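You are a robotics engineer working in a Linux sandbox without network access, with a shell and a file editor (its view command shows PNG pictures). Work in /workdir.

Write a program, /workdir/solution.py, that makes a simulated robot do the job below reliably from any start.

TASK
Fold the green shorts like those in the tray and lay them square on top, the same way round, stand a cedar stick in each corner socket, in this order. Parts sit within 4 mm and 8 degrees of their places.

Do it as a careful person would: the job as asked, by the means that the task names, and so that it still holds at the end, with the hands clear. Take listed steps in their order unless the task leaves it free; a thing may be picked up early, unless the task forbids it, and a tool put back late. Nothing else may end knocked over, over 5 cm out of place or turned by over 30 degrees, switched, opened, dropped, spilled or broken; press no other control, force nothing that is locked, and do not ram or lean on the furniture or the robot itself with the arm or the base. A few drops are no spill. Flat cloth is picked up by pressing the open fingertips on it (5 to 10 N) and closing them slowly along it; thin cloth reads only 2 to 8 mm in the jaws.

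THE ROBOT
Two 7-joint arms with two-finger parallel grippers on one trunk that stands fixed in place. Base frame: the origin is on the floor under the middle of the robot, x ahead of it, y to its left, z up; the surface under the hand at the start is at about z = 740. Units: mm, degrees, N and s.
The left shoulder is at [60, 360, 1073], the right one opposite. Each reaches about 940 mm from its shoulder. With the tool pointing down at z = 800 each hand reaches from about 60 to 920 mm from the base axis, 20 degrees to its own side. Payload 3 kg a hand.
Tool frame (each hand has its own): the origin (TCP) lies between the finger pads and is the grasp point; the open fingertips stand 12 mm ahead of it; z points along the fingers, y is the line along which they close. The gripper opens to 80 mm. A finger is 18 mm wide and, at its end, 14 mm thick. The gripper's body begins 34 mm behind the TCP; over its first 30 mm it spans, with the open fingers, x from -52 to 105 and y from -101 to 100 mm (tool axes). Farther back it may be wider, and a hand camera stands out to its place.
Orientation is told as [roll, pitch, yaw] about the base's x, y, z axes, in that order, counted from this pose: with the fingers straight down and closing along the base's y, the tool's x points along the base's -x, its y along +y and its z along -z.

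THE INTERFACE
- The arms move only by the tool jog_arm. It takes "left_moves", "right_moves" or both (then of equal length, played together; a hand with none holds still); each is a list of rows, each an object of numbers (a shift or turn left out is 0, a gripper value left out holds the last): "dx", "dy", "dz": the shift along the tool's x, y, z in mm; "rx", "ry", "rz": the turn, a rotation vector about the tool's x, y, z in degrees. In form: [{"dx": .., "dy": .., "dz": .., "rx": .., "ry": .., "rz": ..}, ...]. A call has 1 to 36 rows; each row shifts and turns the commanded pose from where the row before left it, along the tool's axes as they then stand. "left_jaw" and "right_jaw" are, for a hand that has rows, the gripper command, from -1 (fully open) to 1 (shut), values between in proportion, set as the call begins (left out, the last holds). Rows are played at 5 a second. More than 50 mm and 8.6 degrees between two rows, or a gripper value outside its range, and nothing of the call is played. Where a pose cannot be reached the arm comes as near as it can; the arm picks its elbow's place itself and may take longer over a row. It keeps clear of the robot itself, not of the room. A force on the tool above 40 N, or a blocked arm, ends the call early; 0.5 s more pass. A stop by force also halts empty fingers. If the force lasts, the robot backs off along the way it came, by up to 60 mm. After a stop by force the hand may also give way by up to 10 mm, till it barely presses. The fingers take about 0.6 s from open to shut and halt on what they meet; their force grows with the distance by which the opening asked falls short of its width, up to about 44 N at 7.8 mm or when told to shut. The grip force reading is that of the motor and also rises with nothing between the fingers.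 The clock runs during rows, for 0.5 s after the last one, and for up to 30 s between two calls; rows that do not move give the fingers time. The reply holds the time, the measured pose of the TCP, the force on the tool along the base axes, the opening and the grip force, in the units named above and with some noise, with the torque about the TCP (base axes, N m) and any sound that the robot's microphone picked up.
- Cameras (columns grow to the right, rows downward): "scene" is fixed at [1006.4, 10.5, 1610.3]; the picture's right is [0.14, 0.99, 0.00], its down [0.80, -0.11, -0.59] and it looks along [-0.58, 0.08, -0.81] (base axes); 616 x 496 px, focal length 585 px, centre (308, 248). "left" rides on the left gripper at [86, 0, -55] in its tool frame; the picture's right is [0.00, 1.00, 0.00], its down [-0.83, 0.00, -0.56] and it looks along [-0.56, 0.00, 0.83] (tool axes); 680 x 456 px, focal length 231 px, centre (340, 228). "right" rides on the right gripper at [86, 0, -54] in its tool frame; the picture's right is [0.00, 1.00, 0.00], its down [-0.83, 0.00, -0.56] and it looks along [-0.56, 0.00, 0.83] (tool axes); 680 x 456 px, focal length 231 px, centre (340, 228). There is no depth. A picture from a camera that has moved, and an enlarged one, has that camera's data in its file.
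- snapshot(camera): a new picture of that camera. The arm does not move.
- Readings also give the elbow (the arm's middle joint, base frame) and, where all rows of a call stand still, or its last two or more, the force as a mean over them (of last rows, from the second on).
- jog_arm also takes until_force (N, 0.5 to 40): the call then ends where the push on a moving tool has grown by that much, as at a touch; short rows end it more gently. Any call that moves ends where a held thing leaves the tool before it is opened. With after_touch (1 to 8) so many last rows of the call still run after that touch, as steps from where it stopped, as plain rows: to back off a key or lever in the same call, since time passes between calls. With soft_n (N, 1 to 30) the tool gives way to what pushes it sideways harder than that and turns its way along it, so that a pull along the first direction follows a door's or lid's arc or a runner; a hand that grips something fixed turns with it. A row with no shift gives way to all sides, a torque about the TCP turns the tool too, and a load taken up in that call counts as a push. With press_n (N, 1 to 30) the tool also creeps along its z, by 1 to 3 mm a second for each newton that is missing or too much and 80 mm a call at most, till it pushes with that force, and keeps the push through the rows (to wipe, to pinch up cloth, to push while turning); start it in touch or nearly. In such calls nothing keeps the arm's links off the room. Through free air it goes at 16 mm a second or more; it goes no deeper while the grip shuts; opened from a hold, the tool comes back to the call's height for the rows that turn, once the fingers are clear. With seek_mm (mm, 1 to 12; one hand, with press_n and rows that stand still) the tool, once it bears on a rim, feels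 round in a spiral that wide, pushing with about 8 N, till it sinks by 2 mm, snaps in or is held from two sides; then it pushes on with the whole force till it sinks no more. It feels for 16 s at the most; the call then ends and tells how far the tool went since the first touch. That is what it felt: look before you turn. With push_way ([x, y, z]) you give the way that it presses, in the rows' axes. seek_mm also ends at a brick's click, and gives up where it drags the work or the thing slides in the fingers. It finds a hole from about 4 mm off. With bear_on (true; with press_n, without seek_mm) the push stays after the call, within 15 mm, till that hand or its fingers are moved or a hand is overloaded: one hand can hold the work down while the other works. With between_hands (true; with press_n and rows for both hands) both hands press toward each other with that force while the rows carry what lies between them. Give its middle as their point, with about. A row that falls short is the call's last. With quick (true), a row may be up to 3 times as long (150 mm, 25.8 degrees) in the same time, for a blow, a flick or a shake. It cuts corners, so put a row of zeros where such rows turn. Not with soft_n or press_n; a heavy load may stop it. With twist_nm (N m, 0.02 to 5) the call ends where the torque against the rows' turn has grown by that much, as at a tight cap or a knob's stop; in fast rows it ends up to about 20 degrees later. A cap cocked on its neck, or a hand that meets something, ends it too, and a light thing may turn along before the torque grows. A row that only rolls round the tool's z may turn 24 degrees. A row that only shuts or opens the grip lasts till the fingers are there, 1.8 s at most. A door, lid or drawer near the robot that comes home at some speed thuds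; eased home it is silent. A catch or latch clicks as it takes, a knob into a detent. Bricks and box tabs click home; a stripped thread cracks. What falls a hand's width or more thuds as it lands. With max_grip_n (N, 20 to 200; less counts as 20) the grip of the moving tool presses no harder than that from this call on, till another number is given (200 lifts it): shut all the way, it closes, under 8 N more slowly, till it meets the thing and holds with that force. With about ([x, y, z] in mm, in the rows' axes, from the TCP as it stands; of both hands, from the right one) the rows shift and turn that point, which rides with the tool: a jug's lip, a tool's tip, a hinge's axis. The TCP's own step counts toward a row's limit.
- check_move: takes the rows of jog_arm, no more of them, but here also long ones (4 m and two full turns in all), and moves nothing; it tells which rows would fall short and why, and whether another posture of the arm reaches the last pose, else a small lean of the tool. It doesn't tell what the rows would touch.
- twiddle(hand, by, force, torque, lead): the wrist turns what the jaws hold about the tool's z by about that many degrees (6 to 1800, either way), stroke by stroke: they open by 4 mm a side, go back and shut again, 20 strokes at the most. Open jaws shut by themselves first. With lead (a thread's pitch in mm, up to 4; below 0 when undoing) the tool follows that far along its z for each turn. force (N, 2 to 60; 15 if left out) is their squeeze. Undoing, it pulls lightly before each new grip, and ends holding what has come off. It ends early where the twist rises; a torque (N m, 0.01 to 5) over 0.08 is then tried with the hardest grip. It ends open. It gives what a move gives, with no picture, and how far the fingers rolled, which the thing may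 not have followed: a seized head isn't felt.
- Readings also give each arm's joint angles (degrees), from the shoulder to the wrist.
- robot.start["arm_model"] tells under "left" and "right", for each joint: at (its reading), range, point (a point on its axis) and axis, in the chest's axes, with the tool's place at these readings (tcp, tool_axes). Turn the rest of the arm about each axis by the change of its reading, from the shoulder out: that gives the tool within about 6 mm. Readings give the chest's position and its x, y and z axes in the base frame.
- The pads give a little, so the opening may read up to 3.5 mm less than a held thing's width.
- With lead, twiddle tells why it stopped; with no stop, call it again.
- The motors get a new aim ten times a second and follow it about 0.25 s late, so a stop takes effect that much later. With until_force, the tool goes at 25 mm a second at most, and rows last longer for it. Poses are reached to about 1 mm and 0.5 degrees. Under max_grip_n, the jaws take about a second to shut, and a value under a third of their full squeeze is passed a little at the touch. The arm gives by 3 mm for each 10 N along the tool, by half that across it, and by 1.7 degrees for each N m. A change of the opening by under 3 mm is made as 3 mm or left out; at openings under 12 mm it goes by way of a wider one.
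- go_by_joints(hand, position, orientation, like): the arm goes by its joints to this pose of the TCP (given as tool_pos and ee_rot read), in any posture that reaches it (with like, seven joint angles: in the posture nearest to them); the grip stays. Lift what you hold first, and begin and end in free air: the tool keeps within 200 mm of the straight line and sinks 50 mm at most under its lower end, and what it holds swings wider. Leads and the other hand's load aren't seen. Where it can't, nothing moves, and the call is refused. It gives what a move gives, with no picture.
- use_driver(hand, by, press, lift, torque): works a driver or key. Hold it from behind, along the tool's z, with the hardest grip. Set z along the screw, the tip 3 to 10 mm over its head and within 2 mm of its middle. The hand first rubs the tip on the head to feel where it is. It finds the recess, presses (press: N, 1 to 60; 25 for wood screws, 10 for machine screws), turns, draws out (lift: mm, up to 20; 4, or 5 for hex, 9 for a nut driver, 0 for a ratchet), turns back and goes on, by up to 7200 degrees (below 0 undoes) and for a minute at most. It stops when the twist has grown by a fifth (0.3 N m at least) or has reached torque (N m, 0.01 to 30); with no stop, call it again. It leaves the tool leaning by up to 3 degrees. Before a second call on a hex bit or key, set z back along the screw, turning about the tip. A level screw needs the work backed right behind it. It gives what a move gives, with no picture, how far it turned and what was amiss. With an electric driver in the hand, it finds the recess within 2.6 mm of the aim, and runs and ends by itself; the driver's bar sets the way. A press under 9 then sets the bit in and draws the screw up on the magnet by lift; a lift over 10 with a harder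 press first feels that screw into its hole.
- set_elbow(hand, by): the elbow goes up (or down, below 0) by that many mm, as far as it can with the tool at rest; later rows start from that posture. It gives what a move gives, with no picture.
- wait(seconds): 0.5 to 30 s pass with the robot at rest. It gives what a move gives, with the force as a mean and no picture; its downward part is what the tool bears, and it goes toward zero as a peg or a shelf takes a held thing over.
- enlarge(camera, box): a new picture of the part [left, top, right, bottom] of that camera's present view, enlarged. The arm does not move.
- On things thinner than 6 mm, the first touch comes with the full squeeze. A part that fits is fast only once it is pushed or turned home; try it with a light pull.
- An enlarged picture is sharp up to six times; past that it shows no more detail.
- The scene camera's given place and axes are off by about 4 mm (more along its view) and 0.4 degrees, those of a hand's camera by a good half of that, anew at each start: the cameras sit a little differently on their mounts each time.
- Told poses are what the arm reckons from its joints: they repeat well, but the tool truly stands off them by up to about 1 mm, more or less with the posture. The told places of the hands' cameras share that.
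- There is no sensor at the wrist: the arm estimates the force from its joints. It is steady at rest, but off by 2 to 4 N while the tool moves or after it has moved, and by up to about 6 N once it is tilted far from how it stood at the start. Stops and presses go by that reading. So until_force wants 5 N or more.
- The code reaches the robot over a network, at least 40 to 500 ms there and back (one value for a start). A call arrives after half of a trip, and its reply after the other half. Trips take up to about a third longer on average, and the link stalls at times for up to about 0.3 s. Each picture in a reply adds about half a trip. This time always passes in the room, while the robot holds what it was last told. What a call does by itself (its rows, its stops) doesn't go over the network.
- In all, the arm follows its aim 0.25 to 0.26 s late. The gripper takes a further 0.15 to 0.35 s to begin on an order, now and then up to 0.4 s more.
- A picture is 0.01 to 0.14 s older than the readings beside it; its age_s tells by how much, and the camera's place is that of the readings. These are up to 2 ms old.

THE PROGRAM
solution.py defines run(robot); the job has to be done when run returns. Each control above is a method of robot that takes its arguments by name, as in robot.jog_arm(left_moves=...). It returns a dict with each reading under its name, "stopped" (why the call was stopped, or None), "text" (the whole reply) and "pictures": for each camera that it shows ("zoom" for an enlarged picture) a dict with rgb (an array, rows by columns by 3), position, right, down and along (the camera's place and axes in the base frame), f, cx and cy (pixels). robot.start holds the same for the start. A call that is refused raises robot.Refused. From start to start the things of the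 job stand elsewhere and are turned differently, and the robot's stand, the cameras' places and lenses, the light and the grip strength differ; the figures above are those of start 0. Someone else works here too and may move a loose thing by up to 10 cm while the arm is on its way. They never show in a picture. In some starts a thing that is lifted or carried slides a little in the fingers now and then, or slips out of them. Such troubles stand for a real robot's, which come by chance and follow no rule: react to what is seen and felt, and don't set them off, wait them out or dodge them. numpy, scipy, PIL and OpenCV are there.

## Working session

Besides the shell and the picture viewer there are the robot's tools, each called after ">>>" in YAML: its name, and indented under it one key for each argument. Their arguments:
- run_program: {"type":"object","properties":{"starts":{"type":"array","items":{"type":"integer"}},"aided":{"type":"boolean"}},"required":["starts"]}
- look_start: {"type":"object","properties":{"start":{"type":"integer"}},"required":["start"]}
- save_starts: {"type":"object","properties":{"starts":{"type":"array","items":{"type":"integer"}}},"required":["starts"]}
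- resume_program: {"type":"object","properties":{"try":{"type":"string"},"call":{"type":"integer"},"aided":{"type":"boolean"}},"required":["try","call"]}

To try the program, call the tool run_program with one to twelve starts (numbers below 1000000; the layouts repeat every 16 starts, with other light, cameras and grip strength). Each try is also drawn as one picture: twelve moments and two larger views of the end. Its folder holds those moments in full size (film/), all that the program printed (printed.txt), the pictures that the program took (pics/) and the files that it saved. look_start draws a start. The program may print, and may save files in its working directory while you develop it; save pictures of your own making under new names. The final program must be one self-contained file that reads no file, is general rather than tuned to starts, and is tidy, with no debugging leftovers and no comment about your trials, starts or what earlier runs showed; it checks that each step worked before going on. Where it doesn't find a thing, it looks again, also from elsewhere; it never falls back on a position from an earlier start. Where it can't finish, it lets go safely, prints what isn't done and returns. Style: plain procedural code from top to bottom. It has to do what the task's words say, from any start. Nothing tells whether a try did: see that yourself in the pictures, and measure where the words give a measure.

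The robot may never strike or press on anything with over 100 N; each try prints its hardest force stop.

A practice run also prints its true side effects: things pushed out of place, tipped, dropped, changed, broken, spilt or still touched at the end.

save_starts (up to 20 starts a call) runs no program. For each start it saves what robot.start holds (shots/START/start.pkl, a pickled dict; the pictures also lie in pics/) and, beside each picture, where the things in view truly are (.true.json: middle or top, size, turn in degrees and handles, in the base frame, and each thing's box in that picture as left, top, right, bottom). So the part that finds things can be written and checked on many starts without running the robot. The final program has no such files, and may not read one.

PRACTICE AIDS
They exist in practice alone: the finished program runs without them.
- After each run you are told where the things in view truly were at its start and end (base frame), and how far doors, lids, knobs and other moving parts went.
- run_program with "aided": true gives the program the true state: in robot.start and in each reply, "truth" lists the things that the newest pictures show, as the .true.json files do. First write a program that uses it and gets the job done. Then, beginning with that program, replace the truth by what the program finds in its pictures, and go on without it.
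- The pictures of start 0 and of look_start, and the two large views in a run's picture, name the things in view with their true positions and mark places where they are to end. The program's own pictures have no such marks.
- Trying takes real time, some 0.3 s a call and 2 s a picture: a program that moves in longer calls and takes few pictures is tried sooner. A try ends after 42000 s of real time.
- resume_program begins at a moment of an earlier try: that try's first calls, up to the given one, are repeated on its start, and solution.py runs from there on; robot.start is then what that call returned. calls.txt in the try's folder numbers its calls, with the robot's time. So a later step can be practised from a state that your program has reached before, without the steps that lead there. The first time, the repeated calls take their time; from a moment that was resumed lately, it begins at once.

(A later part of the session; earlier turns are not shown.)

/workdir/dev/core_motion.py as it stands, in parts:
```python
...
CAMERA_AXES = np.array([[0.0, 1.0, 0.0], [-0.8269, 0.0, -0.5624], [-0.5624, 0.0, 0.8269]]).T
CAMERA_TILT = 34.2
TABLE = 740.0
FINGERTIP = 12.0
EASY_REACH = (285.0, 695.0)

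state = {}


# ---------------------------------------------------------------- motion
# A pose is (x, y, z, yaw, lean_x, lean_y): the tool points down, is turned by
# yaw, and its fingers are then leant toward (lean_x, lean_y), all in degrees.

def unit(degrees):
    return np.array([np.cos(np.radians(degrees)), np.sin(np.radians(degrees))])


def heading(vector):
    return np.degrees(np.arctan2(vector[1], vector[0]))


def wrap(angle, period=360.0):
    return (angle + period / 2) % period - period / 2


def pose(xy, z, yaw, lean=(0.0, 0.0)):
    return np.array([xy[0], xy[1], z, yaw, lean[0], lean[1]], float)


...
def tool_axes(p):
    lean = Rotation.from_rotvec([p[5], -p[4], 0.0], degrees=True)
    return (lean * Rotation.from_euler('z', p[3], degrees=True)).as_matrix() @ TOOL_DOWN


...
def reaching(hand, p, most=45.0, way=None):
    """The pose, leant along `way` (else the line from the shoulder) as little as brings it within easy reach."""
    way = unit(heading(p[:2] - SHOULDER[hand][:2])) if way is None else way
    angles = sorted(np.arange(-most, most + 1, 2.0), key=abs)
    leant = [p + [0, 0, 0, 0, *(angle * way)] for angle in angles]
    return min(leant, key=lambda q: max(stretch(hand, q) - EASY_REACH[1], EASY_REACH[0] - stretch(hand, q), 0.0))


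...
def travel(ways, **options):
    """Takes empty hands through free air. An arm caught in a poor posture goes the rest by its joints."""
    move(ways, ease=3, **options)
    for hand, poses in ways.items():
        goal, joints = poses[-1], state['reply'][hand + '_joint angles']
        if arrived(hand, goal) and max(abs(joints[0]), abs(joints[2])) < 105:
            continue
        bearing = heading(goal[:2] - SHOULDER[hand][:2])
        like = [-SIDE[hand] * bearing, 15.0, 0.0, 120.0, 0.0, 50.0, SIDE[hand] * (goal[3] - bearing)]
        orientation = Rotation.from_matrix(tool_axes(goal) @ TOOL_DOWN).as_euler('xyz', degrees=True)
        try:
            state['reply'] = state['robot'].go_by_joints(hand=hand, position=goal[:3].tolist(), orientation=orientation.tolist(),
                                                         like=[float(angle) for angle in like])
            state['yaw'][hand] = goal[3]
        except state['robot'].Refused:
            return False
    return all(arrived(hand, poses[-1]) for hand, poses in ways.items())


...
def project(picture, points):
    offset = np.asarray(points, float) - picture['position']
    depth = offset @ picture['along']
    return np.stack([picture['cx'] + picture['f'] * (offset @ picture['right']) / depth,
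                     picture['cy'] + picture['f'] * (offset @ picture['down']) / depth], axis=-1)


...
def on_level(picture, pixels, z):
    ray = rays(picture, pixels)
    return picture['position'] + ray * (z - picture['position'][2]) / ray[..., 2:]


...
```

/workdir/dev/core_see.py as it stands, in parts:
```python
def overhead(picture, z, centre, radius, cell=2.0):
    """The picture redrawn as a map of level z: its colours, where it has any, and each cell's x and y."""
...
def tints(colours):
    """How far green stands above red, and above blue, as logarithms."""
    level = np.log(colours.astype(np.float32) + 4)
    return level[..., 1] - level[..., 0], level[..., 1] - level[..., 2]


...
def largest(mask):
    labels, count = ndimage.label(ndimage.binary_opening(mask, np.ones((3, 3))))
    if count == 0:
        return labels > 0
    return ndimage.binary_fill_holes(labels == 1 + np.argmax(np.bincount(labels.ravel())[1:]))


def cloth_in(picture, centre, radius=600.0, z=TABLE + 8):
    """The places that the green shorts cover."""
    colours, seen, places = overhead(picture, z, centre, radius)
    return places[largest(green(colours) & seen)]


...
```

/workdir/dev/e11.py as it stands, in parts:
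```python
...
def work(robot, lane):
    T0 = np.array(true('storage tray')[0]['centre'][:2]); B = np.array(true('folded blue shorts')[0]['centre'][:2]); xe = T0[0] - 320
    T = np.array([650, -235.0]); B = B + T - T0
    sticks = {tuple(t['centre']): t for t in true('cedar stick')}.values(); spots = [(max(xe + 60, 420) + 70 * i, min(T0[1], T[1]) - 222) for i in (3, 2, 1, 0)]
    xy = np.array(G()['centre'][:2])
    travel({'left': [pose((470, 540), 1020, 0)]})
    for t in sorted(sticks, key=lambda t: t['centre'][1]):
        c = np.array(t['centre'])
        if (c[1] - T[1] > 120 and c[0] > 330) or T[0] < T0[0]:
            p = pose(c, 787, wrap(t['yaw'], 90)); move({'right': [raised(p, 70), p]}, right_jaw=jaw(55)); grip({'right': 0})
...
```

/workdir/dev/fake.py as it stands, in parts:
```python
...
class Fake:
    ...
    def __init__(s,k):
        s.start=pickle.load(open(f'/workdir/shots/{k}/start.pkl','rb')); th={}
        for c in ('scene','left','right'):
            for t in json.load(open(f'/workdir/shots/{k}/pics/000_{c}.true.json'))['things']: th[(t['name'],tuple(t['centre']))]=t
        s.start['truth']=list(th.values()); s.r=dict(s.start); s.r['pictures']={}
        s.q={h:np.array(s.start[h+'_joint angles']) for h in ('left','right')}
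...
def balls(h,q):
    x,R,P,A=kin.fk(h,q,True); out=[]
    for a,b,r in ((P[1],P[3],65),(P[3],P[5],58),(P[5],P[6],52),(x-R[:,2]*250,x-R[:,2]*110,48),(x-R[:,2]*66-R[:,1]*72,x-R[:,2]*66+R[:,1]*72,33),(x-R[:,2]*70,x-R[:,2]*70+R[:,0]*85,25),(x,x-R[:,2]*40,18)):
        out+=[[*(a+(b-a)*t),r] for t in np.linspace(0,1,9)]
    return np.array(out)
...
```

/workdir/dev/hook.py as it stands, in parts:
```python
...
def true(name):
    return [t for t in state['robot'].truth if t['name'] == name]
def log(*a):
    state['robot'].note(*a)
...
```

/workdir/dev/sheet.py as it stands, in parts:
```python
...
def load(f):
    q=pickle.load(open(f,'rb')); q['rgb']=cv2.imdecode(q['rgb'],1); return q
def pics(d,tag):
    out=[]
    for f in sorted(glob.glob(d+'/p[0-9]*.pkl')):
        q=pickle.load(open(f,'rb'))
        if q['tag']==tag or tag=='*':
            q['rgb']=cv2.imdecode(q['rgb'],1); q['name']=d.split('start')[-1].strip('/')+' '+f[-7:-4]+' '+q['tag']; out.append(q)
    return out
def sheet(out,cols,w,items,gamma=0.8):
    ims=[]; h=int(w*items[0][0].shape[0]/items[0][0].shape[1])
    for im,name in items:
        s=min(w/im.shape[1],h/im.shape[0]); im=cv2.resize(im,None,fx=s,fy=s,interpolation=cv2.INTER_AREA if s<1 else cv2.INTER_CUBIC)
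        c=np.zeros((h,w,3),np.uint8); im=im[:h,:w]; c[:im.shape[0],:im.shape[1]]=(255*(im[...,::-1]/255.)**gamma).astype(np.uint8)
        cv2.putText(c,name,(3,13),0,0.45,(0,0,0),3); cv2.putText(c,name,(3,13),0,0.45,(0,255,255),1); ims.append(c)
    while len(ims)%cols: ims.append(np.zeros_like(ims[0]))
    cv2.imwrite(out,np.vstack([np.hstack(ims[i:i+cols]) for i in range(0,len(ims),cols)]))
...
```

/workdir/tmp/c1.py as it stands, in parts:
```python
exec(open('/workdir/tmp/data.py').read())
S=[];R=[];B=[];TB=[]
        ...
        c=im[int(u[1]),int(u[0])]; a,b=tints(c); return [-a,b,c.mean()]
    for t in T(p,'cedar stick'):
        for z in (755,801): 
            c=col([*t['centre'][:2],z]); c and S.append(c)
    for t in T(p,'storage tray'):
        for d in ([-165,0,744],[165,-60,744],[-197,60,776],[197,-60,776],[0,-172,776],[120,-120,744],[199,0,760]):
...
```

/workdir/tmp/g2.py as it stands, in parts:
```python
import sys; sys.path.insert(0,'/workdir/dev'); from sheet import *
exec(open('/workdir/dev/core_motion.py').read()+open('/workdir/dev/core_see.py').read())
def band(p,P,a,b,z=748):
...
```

```bash
cd /workdir; cat > dev/core_things.py <<'E'

# ---------------------------------------------------------------- finding the tray, the sticks and the table
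# The tray's place is (x, y, yaw). A stick is (middle, axes), with its length along the third axis.

def turned(points, degrees):
    c, s = unit(degrees)
    return np.asarray(points, float) @ [[c, s], [-s, c]]


def in_tray(tray, points):
    return tray[:2] + turned(points, tray[2])


def fit_rims(picture, holes, guess, leeway, swing):
    """The place near `guess` where light rims best surround these dark holes (middle, half size), and how well."""
    sides = [(np.asarray(middle) + half * (way + share * way[::-1]), way) for middle, half in holes
             for way in unit(np.arange(0, 360, 90)).T.round() for share in np.linspace(-0.8, 0.8, 6 + int(max(half) / 12))]
    edges, outward = np.array(sides).transpose(1, 0, 2)
    radius, cell = np.abs(edges).max() * 1.4 + leeway + 5, 0.5
    colours, _, places = overhead(picture, RIM, guess, radius, cell)
    light = np.log(colours.mean(axis=-1) + 4)

    def contrast(shifts, yaw, gap):
        marks = guess[:2] + shifts[:, None, None] + turned([edges + gap * outward, edges - gap * outward], yaw)
        values = ndimage.map_coordinates(light, np.moveaxis(marks - places[0, 0], -1, 0) / cell, order=1)
        return np.tanh((values[:, 0] - values[:, 1]) / 0.35).mean(axis=-1)

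    span = np.linspace(-leeway, leeway, 29)
    shifts = np.stack(np.meshgrid(span, span), axis=-1).reshape(-1, 2)
    yaws = guess[2] + np.arange(-swing, swing + 0.5)
    scores = np.array([contrast(shifts, yaw, 2.5) for yaw in yaws])
    row, column = np.unravel_index(np.argmax(scores), scores.shape)
    coarse = np.array([*shifts[column], yaws[row]])
    best = minimize(lambda v: -contrast(v[None, :2], v[2], 1.2)[0], coarse, method='Nelder-Mead',
                    options={'initial_simplex': coarse + np.vstack([np.zeros(3), np.diag([1.0, 1.0, 0.4])])}).x
    return best + [*guess[:2], 0], scores.max()


def tray_in(picture, guess):
    holes = [((0, 0), TRAY_HALF - WALL)] + [(socket, SOCKET_HALF) for socket in SOCKETS]
    tray, score = fit_rims(picture, holes, guess, 40, 20)
    return tray if score > 0.35 else None


def pile_in(picture, centre, radius):
    """The places that the top pair in the tray covers."""
    colours, seen, places = overhead(picture, PILE_TOP, centre, radius)
    over_red, over_blue = tints(colours)
    return places[largest((over_red > 0.03) & (over_blue < -0.07) & seen)]


def cedar_patches(picture):
    """The pixels of each patch of cedar in the picture."""
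    colours = cv2.GaussianBlur(picture['rgb'], (0, 0), 1.0)
    over_red, over_blue = tints(colours)
    mask = (over_red < -0.34) & (over_blue + over_red < 0.08) & (colours[..., 0] > 30)
    labels, count = ndimage.label(ndimage.binary_opening(mask, np.ones((3, 3))))
    return [np.argwhere(labels == label)[:, ::-1] + 0.5 for label in range(1, count + 1)]


def sticks_in(picture):
    """Roughly where sticks are on the table, as far as this picture shows them."""
    places = []
    for patch in cedar_patches(picture):
        place = on_level(picture, patch.mean(axis=0), TABLE + STICK[2] / 2)
        distance = (place - picture['position']) @ picture['along']
        if distance > 0 and len(patch) * (distance / picture['f']) ** 2 > 250 and (np.abs(place[:2] - [580, 0]) < [420, 680]).all():
            places.append(place[:2])
    return places


def fit_stick(picture, patch, stick, hinges):
    """Shifts the stick, and turns it about these axes, till its outline is the patch's. Also gives the misfit in mm."""
    ways = unit(np.arange(0, 360, 10))
    outline = (patch @ ways).max(axis=0) + 0.4
    corners = (np.indices((2, 2, 2)).reshape(3, -1).T - 0.5) * STICK
    scale = (stick[0] - picture['position']) @ picture['along'] / picture['f']

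    def moved(v):
        return stick[0] + v[:3], Rotation.from_rotvec(v[3:] @ hinges, degrees=True).as_matrix() @ stick[1]

    def misfit(v):
        middle, axes = moved(v)
        return np.r_[((project(picture, middle + corners @ axes.T) @ ways).max(axis=0) - outline) * scale, 0.3 * v[2]]

    best = least_squares(misfit, np.zeros(3 + len(hinges)), loss='cauchy', f_scale=1.5)
    return moved(best.x), np.sqrt(np.mean(best.fun[:-1] ** 2))


def patch_at(picture, point):
    """The patch of cedar nearest to the point in the picture, or None."""
    least = 200 * (picture['f'] / np.linalg.norm(point - picture['position'])) ** 2
    patches = [patch for patch in cedar_patches(picture) if len(patch) > least]
    return min(patches, key=lambda patch: np.linalg.norm(patch.mean(axis=0) - project(picture, point)), default=None)


def stick_at(picture, xy):
    """The stick nearest to the place, standing, lying or leaning, or None."""
    patch = patch_at(picture, np.array([*xy, TABLE + STICK[2] / 2]))
    if patch is None:
        return None
    fits = [fit_stick(picture, patch, (on_level(picture, patch.mean(axis=0), TABLE + height / 2),
                                       Rotation.from_euler('yz', [tilt, yaw], degrees=True).as_matrix()), np.eye(3)[2:])
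            for tilt, height in ((0, STICK[2]), (90, STICK[0])) for yaw in range(0, 90 + tilt, 45)]
    stick, misfit = min(fits, key=lambda fit: fit[1])
    if misfit > 1.5:
        stick, misfit = min((fit_stick(picture, patch, start, np.eye(3)) for start, _ in fits), key=lambda fit: fit[1])
    return stick if misfit < 4 else None


def table_edge(picture, bare):
    """The x of the table's near edge, followed toward the robot from this bare place on it."""
    colours, seen, places = overhead(picture, TABLE, bare - [250, 0], 300)
    strip = np.abs(places[0, :, 1] - bare[1]) < 90
    light = np.median(np.log(colours[:, strip] + 4.0), axis=1)
    edges = np.flatnonzero(np.abs(light[4:] - light[:-4]).max(axis=1) > 0.07)
    return places[edges[-1] + 1, 0, 0] if len(edges) else None
E
cat > tmp/data.py <<'E'
import sys,glob,json,os,time; sys.path.insert(0,'/workdir/dev'); from sheet import *
exec(open('/workdir/dev/core_motion.py').read()+open('/workdir/dev/core_see.py').read()+open('/workdir/dev/core_things.py').read())
def starts(cams=('right','left','scene')):
    for d in sorted(glob.glob('/workdir/shots/*'),key=lambda d:int(d.split('/')[-1])):
        if not os.path.exists(d+'/start.pkl'): continue
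        s=pickle.load(open(d+'/start.pkl','rb'))
        for c in cams:
            p=dict(s['pictures'][c]); p['truth']=json.load(open(f'{d}/pics/000_{c}.true.json'))['things']; p['name']=d.split('/')[-1]+c; yield p
def T(p,n): return [t for t in p['truth'] or [] if t['name']==n]
E
python - <<'E'
s=open('/workdir/dev/core_motion.py').read()
s=s.replace("""FINGERTIP = 12.0
EASY_REACH = (285.0, 695.0)
""","""EASY_REACH = (285.0, 695.0)

RIM = TABLE + 36
PILE_TOP = TABLE + 38
TRAY_HALF = np.array([200.0, 175.0])
WALL = 6.0
SOCKETS = np.array([[178.5, 153.5], [178.5, -153.5], [-178.5, 153.5], [-178.5, -153.5]])
SOCKET_HALF = np.array([15.5, 15.5])
STICK = np.array([28.0, 28.0, 62.0])
""").replace("CAMERA_TILT = 34.2\n","")
open('/workdir/dev/core_motion.py','w').write(s)
E
cat > tmp/c2.py <<'E'
exec(open('/workdir/tmp/data.py').read())
E=[];BB=[];SS=[]
for p in starts(('right',)):
    t=T(p,'storage tray'); b=T(p,'folded blue shorts')
    P=pile_in(p,(650,-150),500); out=p['name']
    if t and len(P)>500:
        c=(P.min(0)+P.max(0))/2; t0=time.time(); tr=tray_in(p,np.array([*c,0.]))
        out+=f" pile {(c-b[0]['centre'][:2]).round()} {np.ptp(P,axis=0)} tray {None if tr is None else (tr-[*t[0]['centre'][:2],0]).round(1)} {time.time()-t0:.1f}s"
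    found=sticks_in(p); tru=T(p,'cedar stick'); out+=f' sticks {len(found)}/{len(tru)}'
    for xy in found:
        s=stick_at(p,xy); q=min(tru,key=lambda q:np.linalg.norm(xy-q['centre'][:2])) if tru else None
        out+=' None' if s is None or q is None else f" {[*(s[0]-q['centre']).round().astype(int).tolist(),int(wrap(heading(s[1][:,0])-q['yaw'],90)),int(np.degrees(np.arccos(min(1,abs(s[1][2,2])))))]}".replace(', ',',')
    print(out)
for d in sorted(glob.glob('/workdir/runs/01[34]_*')):
    ps=pics(d,'heap')
    if not ps: continue
    k=d.split('start')[-1]; tx=[t for c in ('scene','right','left') for t in json.load(open(f'/workdir/shots/{k}/pics/000_{c}.true.json'))['things'] if t['name']=='storage tray'][0]['centre'][0]
    P=cloth_in(ps[0],(650,300)); e=table_edge(ps[0],np.array([650,P[:,1].max()+120])); print(k,e and e-tx,end='; ')
E
python tmp/c2.py
```

```text
0right pile [-3.  3.] [266. 298.] tray [ 1.7 -0.2  0. ] 1.5s sticks 3/4 [2,40,-34,0,0] [2,-46,59,-2,82] [14,-14,-66,-6,0]
1right pile [-7. -2.] [262. 300.] tray [-1.4 -1.9 -0.2] 1.3s sticks 1/4 None
2right pile [-6.  5.] [260. 294.] tray [ 0.6 -0.7 -0. ] 1.3s sticks 4/4 [2,-5,-59,3,0] [5,-17,-57,0,0] [6,31,-49,0,0] [15,33,-54,-2,0]
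3right pile [-8.  4.] [264. 300.] tray [-1.2  1.6 -0.1] 1.2s sticks 4/4 [-2,19,-21,-1,0] [3,-8,-32,1,0] [12,-1,-52,0,0] [8,31,-18,4,0]
4right pile [-8.  1.] [260. 298.] tray [-0.4 -0.8  0. ] 1.2s sticks 4/4 [-8,45,-62,-36,86] [-5,2,-35,0,0] [-2,10,-29,0,0] [1,49,-46,-8,29]
5right pile [-4.  4.] [264. 296.] tray [ 1.6 -0.4  0. ] 1.2s sticks 2/4 [-6,-33,-71,-16,6] [2,24,-24,0,0]
6right pile [-12.   1.] [264. 302.] tray [-2.5  0.2 -0.3] 1.3s sticks 4/4 [13,47,-45,0,0] [29,1,-84,2,0] [24,18,-60,1,0] [18,36,-45,1,0]
7right pile [-6.  2.] [260. 300.] tray [ 2.  -0.4  0. ] 1.4s sticks 4/4 [0,4,-56,0,0] [1,-17,-64,-1,0] None [2,29,-54,0,0]
8right pile [-9.  5.] [266. 298.] tray [-1.1  0.   0.2] 1.3s sticks 4/4 [14,19,-51,-2,0] [19,9,-46,-2,0] [20,-1,-45,-1,0] [26,51,-52,-1,0]
9right pile [31.  4.] [206. 296.] tray [ 3.8  1.5 -0.1] 1.3s sticks 0/4
10right pile [-7. -2.] [262. 300.] tray [-3.7 -2.3 -0.1] 1.3s sticks 0/4
11right pile [-3.  3.] [266. 302.] tray [ 1.2  0.1 -0.2] 1.2s sticks 1/4 [0,30,-27,0,0]
12right pile [-5.  1.] [262. 294.] tray [ 2.5 -0.4  0.2] 1.3s sticks 4/4 [5,30,-43,-1,0] [8,-14,-69,1,0] [13,20,-64,-2,0] [18,0,-72,0,0]
13right pile [-5.  1.] [258. 294.] tray [ 2.1 -2.5  0.2] 1.3s sticks 3/4 [-2,2,-49,-6,5] [0,20,-28,0,0] [-2,-5,-42,0,0]
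14right pile [-6.  3.] [264. 298.] tray [-0.3  0.2 -0. ] 1.4s sticks 4/4 [3,23,-37,1,0] [11,11,-52,-1,0] [9,25,-36,0,0] [9,15,-31,0,0]
15right pile [-2.  2.] [268. 304.] tray None 1.2s sticks 0/4
20right pile [-8.  7.] [260. 294.] tray [0.1 2.8 0.1] 1.1s sticks 4/4 [-1,14,-29,0,0] [0,-3,-24,0,0] [2,5,-27,0,0] [3,23,-25,1,0]
21right pile [-9.  1.] [262. 298.] tray [-2.1 -2.1  0.1] 1.3s sticks 4/4 [-7,19,-34,0,0] [-6,10,-50,2,0] [-1,-13,-51,2,0] [5,40,-42,0,0]
25right pile [-1. -1.] [262. 298.] tray [ 1.3 -4.  -0.1] 1.2s sticks 0/4
26right pile [-6.  1.] [260. 298.] tray [-1.  -0.8  0.1] 1.3s sticks 2/4 [-9,-3,-60,0,0] None
27right pile [-2.  4.] [268. 300.] tray [ 3.7  0.7 -0. ] 1.3s sticks 1/4 [-5,29,-35,1,0]
31right pile [-6.  6.] [264. 296.] tray [-3.   1.7  0.1] 1.3s sticks 0/4
36right pile [-14.   3.] [256. 290.] tray [-2.7  2.3  0.1] 1.3s sticks 4/4 [-4,20,-39,1,0] [-2,-3,-36,0,0] [4,20,-71,0,0] [1,29,-34,1,0]
41right pile [29.  3.] [202. 298.] tray [-0.7  0.1  0.3] 1.3s sticks 0/4
42right pile [-9.  3.] [262. 294.] tray [-2.3 -0.2  0.1] 1.2s sticks 3/4 None [-22,50,-137,6,4] [-10,14,-74,2,0]
43right pile [-2.  2.] [264. 300.] tray [ 1.6 -0.4  0.1] 1.3s sticks 1/4 [-5,50,-54,8,89]
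47right pile [-5.  4.] [266. 300.] tray [-1.   1.1 -0.2] 1.3s sticks 1/4 None
58right pile [-3. -2.] [254. 292.] tray None 1.3s sticks 0/4
0 -327.0; 10 -253.0; 11 -301.0; 12 -325.0; 15 -319.0; 2 -193.0; 3 -207.0; 4 -255.0; 6 -217.0; 7 -241.0; 8 -263.0; Traceback (most recent call last):
  File "/workdir/tmp/c2.py", line 18, in <module>
    P=cloth_in(ps[0],(650,300)); e=table_edge(ps[0],np.array([650,P[:,1].max()+120])); print(k,e and e-tx,end='; ')
                                                                  ~~~~~~~~~~^^
    return umr_maximum(a, axis, None, out, keepdims, initial, where)
ValueError: zero-size array to reduction operation maximum which has no identity
```

```bash
cd /workdir; cat > tmp/c3.py <<'E'
exec(open('/workdir/tmp/data.py').read())
items=[]
for k in (2,3,10,6):
    p=pics(f'/workdir/runs/013_start{k}','heap')[0]; P=cloth_in(p,(650,300)); bare=np.array([650,P[:,1].max()+120])
    im,seen,pl=overhead(p,740,bare-[250,0],300); items.append((im,str(k)))
    strip = np.abs(pl[0, :, 1] - bare[1]) < 90
    light = np.median(np.log(im[:, strip] + 4.0), axis=1); d=np.abs(light[4:] - light[:-4]).max(axis=1); print(k,[(int(pl[i,0,0]),round(d[i],2)) for i in np.flatnonzero(d>0.06)][-14:])
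p=pics('/workdir/runs/014_start7','end')[1]; print(p['rgb'].shape,p['f'])
for p in (p,pics('/workdir/runs/014_start6','end')[1]):
    im=p['rgb'].copy(); m=np.zeros(im.shape[:2],np.uint8)
    for q in cedar_patches(p): m[q[:,1].astype(int),q[:,0].astype(int)]=1
    im[(m>0)&(cv2.erode(m,np.ones((3,3)))==0)]=(0,0,255); items.append((cv2.resize(im[40:260,0:220],None,fx=2,fy=2,interpolation=cv2.INTER_NEAREST),'z'))
sheet('/workdir/tmp/a.png',3,440,items,1.0)
E
python tmp/c3.py
```

```text
2 [(534, np.float64(3.84)), (536, np.float64(3.85)), (538, np.float64(3.85)), (540, np.float64(3.85))]
3 [(520, np.float64(3.74)), (522, np.float64(3.75)), (524, np.float64(3.75)), (526, np.float64(3.75))]
10 [(374, np.float64(4.09)), (376, np.float64(4.09)), (378, np.float64(4.1)), (380, np.float64(4.11))]
6 [(560, np.float64(3.94)), (562, np.float64(3.94)), (564, np.float64(3.94)), (566, np.float64(3.94))]
(456, 680, 3) 397.0
```

View /workdir/tmp/a.png

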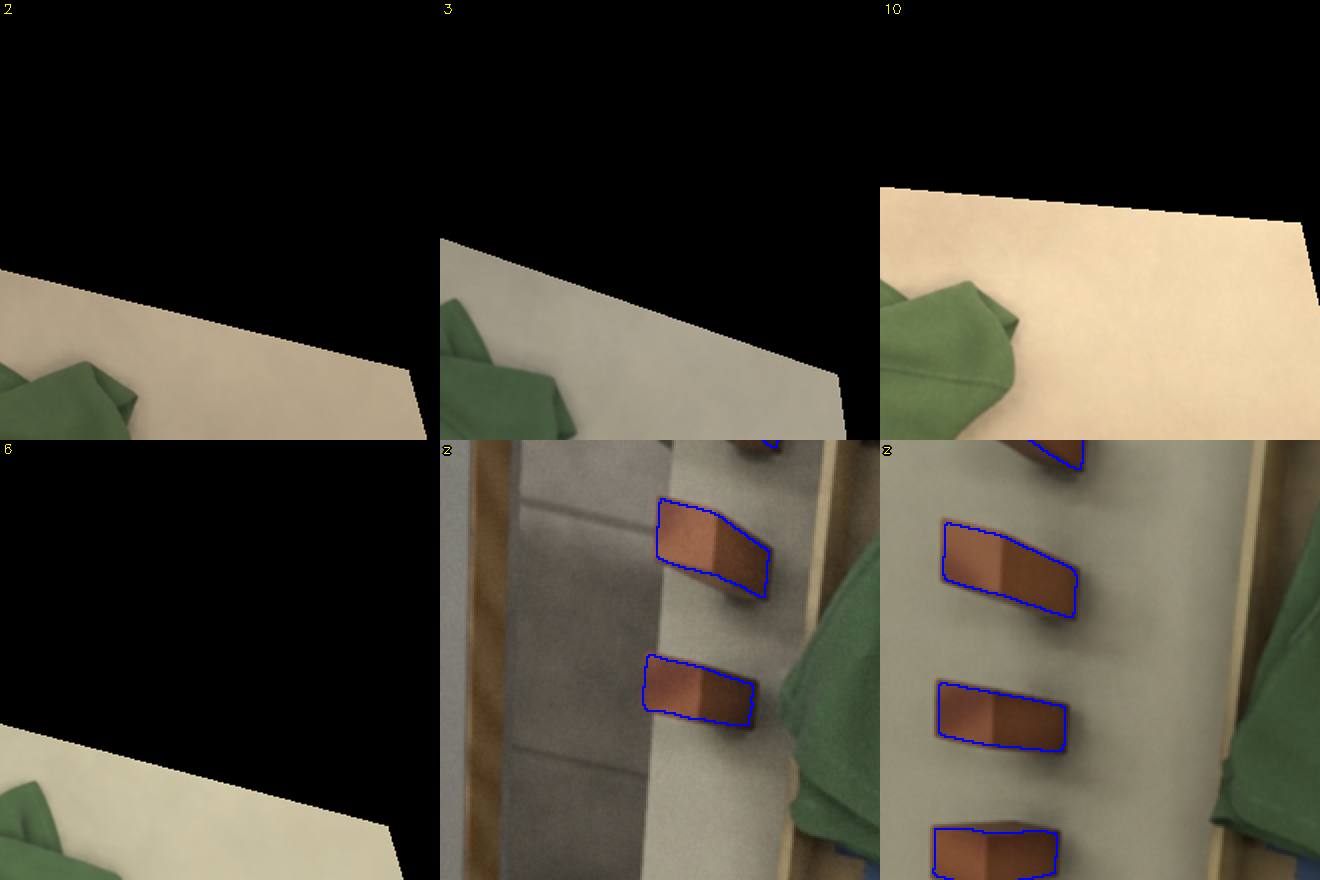

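```bash
cd /workdir; python - <<'E'
s=open('/workdir/dev/core_things.py').read()
s=s.replace("outline = (patch @ ways).max(axis=0) + 0.4","outline = (patch @ ways).max(axis=0) + COLOUR_BLUR")
s=s.replace("""    edges = np.flatnonzero(np.abs(light[4:] - light[:-4]).max(axis=1) > 0.07)
    return places[edges[-1] + 1, 0, 0] if len(edges) else None
""","""    edges = np.flatnonzero(np.abs(light[4:] - light[:-4]).max(axis=1) > 0.07)
    return places[edges[-1], 0, 0] if len(edges) and seen[max(edges[-1] - 4, 0), strip].mean() > 0.7 else None
""")
open('/workdir/dev/core_things.py','w').write(s)
s=open('/workdir/dev/core_motion.py').read()
s=s.replace("TABLE = 740.0\n","COLOUR_BLUR = 1.8\nTABLE = 740.0\n")
open('/workdir/dev/core_motion.py','w').write(s)
E
cat > tmp/c2.py <<'E'
exec(open('/workdir/tmp/data.py').read())
def st(p):
    found=sticks_in(p); tru=T(p,'cedar stick'); out=f' sticks {len(found)}/{len(tru)}'
    for xy in found:
        s=stick_at(p,xy); q=min(tru,key=lambda q:np.linalg.norm(xy-q['centre'][:2])) if tru else None
        out+=' None' if s is None or q is None else f" {[*(s[0]-q['centre']).round().astype(int).tolist(),int(wrap(heading(s[1][:,0])-q['yaw'],90)),int(np.degrees(np.arccos(min(1,abs(s[1][2,2])))))]}".replace(', ',',')
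    return out
for p in list(starts(('right',)))[:15]: print(p['name'],st(p))
for k in (6,7): print(st(pics(f'/workdir/runs/014_start{k}','end')[1]))
for d in sorted(glob.glob('/workdir/runs/014_*')):
    k=d.split('start')[-1]; tx=[t for c in ('scene','right','left') for t in json.load(open(f'/workdir/shots/{k}/pics/000_{c}.true.json'))['things'] if t['name']=='storage tray'][0]['centre'][0]
    for tg in ('heap','lay1'):
        ps=pics(d,tg)
        P=cloth_in(ps[0],(650,300)); e=table_edge(ps[0],np.array([620,P[:,1].max()+120])); print(k,e and e-tx,end='; ')
E
python tmp/c2.py
```

```text
0right  sticks 3/4 [1,20,-16,2,0] [0,-52,74,-7,81] [7,-7,-26,-6,0]
1right  sticks 1/4 None
2right  sticks 4/4 [2,-2,-20,3,0] [3,-6,-21,-1,0] [3,12,-21,0,0] [6,12,-21,-3,0]
3right  sticks 4/4 [-2,9,-7,0,0] [0,-3,-8,1,0] [6,0,-23,0,0] [1,9,-2,7,0]
4right  sticks 4/4 [-7,42,-58,-21,79] [-3,0,-14,0,0] [-1,3,-11,0,0] [1,36,-34,-11,27]
5right  sticks 2/4 [-4,-25,-54,-16,7] [2,12,-12,0,0]
6right  sticks 4/4 [6,25,-23,0,0] [15,1,-45,2,0] [11,9,-28,1,0] [8,17,-20,1,0]
7right  sticks 4/4 [2,2,-28,0,0] [2,-10,-37,-1,0] None [2,17,-33,0,0]
8right  sticks 4/4 [4,8,-20,-4,0] [5,3,-12,-3,0] [5,0,-11,-1,0] [10,23,-21,0,0]
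9right  sticks 0/4
10right  sticks 0/4
11right  sticks 1/4 [1,16,-13,-1,0]
12right  sticks 4/4 [4,12,-20,-1,0] [6,-6,-31,1,0] [8,8,-27,-4,0] [11,0,-28,0,0]
13right  sticks 3/4 [1,-1,-27,-6,5] [1,7,-14,1,0] [1,-3,-16,0,0]
14right  sticks 4/4 [1,7,-9,2,0] [3,3,-12,0,0] [2,6,-6,0,0] [0,2,1,0,0]
 sticks 4/4 [-12,-27,-41,-1,2] [-6,-18,-26,0,0] [-1,-19,-27,0,0] [3,-17,-24,0,0]
 sticks 3/4 [-21,-46,-94,13,14] [-2,-13,-27,0,0] [3,-16,-32,0,0]
0 -329.0; 0 -329.0; 10 None; 10 -327.0; 11 -323.0; 11 None; 12 -327.0; 12 -327.0; 15 -321.0; 15 -321.0; 2 None; 2 -75.0; 3 None; 3 -163.0; 4 None; 4 -323.0; 6 None; 6 -157.0; 7 None; 7 -321.0; 8 None; 8 -321.0; 9 -317.0; 9 None; 
```

```bash
cd /workdir; grep -n -B3 -A1 REFUSED runs/014_start0/log.txt | cut -c1-520; grep -c go_by_joints runs/014_*/log.txt | tr '\n' ' '; grep -h -B1 't=.*go_by_joints' runs/014_*/log.txt | cut -c1-330 | head -16
cat > tmp/g1.py <<'E'
import sys; sys.path.insert(0,'/workdir/dev'); import kin; from fake import gap,balls
exec(open('/workdir/dev/core_motion.py').read())
for ql,qr in [([15,27,0,135,105,34,4],[16,79,46,57,-64,39,-124]),([-48,56,53,145,1,-12,72],[29,68,22,60,-33,29,-132]),([-29,38,45,133,98,11,-3],[19,61,33,68,-41,38,-131]),([17,28,4,132,108,30,4],[11,85,60,54,-74,55,-128])]:
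    a,b=balls('left',np.array(ql,float)),balls('right',np.array(qr,float)); d=np.linalg.norm(a[:,None,:3]-b[None,:,:3],axis=2)-a[:,None,3]-b[None,:,3]; i,j=np.unravel_index(d.argmin(),d.shape); print(round(d.min()),i//9,j//9)
r=reaching('right',pose((678,215),757,192),26); qr,e,a=kin.ik('right',r[:3],tool_axes(r),np.array([32,75,19,53,-31,28,-134.]),iters=60); print(r,qr.round(),e)
for yaw in (88,45,20,0):
    for lean in ((14,-40),(0,-25),(10,-25),(15,-10),(20,-20),(0,0)):
        p=pose((518,186),769,yaw,lean); q,e,a=kin.ik('left',p[:3],tool_axes(p),np.array([10,27,5,135,20,20,yaw+20.]),iters=80); print(yaw,lean,gap(q,qr),round(e),q.round().astype(int).tolist())
E
python tmp/g1.py
```

```text
67-66 t=155.3 snapshot {'camera': 'left'} tag=flatH TRUE H[[893, 2, 742], [851, 627, 753]] W[[614, 218, 748], [845, -15, 749]] N[764, 108, 757] top793.0 open0.45
68-# waist 402.0 102256
69-67 t=159.3 jog_arm {'left_jaw': -0.4, 'right_jaw': -0.4} | L[14] [841.7, 613.6, 845.3] [-14.3, -10.7, 71.1] F[-1.1, -0.5, 0.5] w55.9 q[-3, 61, -22, 65, 28, 40, 38] | R[14] [632.5, 226.3, 847.5] [9.4, -12.7, 9.8] F[-1.0, -1.3, 1.3] w55.8 q[-107, -70, 132, 61, 55, 51, 13]
70:# REFUSED go_by_joints it found no way there; nothing moved
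71-68 t=162.9 jog_arm {} | R[15] [476.3, -298.7, 997.0] [-0.1, -0.2, 59.8] F[-1.3, 0.8, 1.2] w55.8 q[-45, -26, 53, 146, 26, 52, -71]
runs/014_start0/log.txt:2 runs/014_start10/log.txt:1 runs/014_start11/log.txt:0 runs/014_start12/log.txt:1 runs/014_start15/log.txt:1 runs/014_start2/log.txt:2 runs/014_start3/log.txt:1 runs/014_start4/log.txt:1 runs/014_start6/log.txt:1 runs/014_start7/log.txt:1 runs/014_start8/log.txt:1 runs/014_start9/log.txt:0 88 t=214.7 jog_arm {} | R[12] [576.6, 162.7, 1003.1] [0.1, 8.1, 45.3] F[-1.0, -1.5, 2.0] w55.8 q[-108, -56, 127, 56, 39, 91, -15]
89 t=219.9 go_by_joints {'hand': 'right'} | R[0] [579.0, 161.5, 1003.9] [-0.1, 8.1, 45.0] F[-0.6, -1.8, 2.7] w55.8 q[44, 46, 1, 57, -1, 84, 0]
--
52 t=127.8 jog_arm {'left_jaw': -0.35, 'right_jaw': -0.35} | L[13] [456.6, 479.9, 847.0] [-0.3, 0.1, -45.0] F[0.0, 0.7, 1.0] w54.0 q[16, 5, -31, 153, 8, 22, -67] | R[13] [461.8, 177.3, 846.2] [0.2, 0.5, 44.7] F[0.7, -0.6, -0.4] w54.2 q[-85, -52, 130, 95, 47, 56, -17]
53 t=132.6 go_by_joints {'hand': 'right'} | R[0] [459.6, 176.7, 846.5] [0.0, 0.0, 44.8] F[0.8, -0.6, 0.7] w54.2 q[52, 37, 1, 99, -1, 43, 9]
--
65 t=151.6 jog_arm {} | L[13] [683.5, 280.5, 1181.0] [0.2, 17.9, -6.8] F[0.1, -1.0, -1.4] w69.6 q[12, 30, -8, 57, 3, 110, -1] | R[13] [479.5, -299.5, 998.8] [-0.1, -0.1, 59.8] F[-1.6, 0.9, -0.3] w69.9 q[-110, 31, 119, 145, -32, 55, -26]
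66 t=156.0 go_by_joints {'hand': 'right'} | R[0] [479.4, -300.1, 999.5] [-0.1, 0.0, 59.9] F[-0.5, 0.9, -0.4] w69.9 q[7, -15, 0, 147, 0, 48, -51]
--
90 t=231.9 jog_arm {} | L[11] [478.3, 403.9, 960.6] [0.4, 0.2, 60.1] F[0.0, -0.7, -0.8] w39.7 q[-128, 21, 121, 148, -25, 46, 73]
91 t=236.3 go_by_joints {'hand': 'left'} | L[0] [478.5, 403.9, 959.7] [0.2, -0.1, 59.7] F[0.9, 0.5, -1.3] w39.7 q[-15, -12, 10, 150, 2, 41, 51]
--
46 t=111.0 jog_arm {} | R[12] [577.3, 161.9, 1004.0] [0.2, 8.3, 45.1] F[-0.8, -1.3, 0.2] w35.8 q[-108, -57, 127, 55, 40, 91, -14]
47 t=117.1 go_by_joints {'hand': 'right'} | R[0] [578.6, 161.9, 1003.9] [0.1, 7.9, 45.1] F[-0.3, -0.6, -0.3] w35.8 q[44, 45, 1, 58, 0, 83, 0]
--
67 t=160.6 jog_arm {'left_jaw': -0.35, 'right_jaw': -0.35} | L[13] [495.4, 463.6, 846.6] [-0.2, 0.0, -45.2] F[1.4, 0.8, -0.9] w53.9 q[12, 9, -24, 147, 10, 24, -66] | R[13] [505.6, 157.0, 846.7] [-0.1, 0.4, 44.9] F[-0.8, 1.5, -1.0] w53.9 q[-86, -58, 123, 91, 54, 61, -24]
13 4 4
30 4 2
70 4 4
20 4 2
[678.         215.         757.         192.          19.03506901
  17.71062246] [  31.   75.   19.   55.  -31.   27. -135.] 0.011746702305100595
88 (14, -40) 2 0 [-51, 58, 60, 144, 30, -12, 46]
88 (0, -25) -21 0 [-19, 32, 36, 138, 35, 11, 65]
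88 (10, -25) -12 0 [-29, 39, 47, 143, 31, -7, 63]
88 (15, -10) -17 0 [6, 29, 16, 145, 16, -11, 90]
88 (20, -20) -4 0 [-22, 40, 41, 147, 18, -24, 76]
88 (0, 0) -34 0 [23, 26, -2, 137, 3, 17, 107]
45 (14, -40) -2 0 [-51, 58, 60, 144, 30, -12, 3]
45 (0, -25) -29 0 [-19, 32, 36, 138, 35, 11, 22]
45 (10, -25) -19 0 [-29, 39, 47, 143, 31, -7, 20]
45 (15, -10) -22 0 [6, 29, 16, 145, 16, -11, 47]
45 (20, -20) -11 0 [-22, 40, 41, 147, 18, -24, 33]
45 (0, 0) -28 0 [23, 26, -2, 137, 3, 17, 64]
20 (14, -40) 11 0 [-51, 58, 60, 144, 30, -12, -22]
20 (0, -25) -16 0 [-19, 32, 36, 138, 35, 11, -3]
20 (10, -25) -5 0 [-29, 39, 47, 143, 31, -7, -5]
20 (15, -10) -5 0 [6, 29, 16, 145, 16, -11, 22]
20 (20, -20) 4 0 [-22, 40, 41, 147, 18, -24, 8]
20 (0, 0) -12 0 [23, 26, -2, 137, 3, 17, 39]
0 (14, -40) 29 0 [-51, 58, 60, 144, 30, -12, -42]
0 (0, -25) 2 0 [-19, 32, 36, 138, 35, 11, -23]
0 (10, -25) 12 0 [-29, 39, 47, 143, 31, -7, -25]
0 (15, -10) 12 0 [6, 29, 16, 145, 16, -11, 2]
0 (20, -20) 20 0 [-22, 40, 41, 147, 18, -24, -12]
0 (0, 0) -4 0 [23, 26, -2, 137, 3, 17, 19]
```

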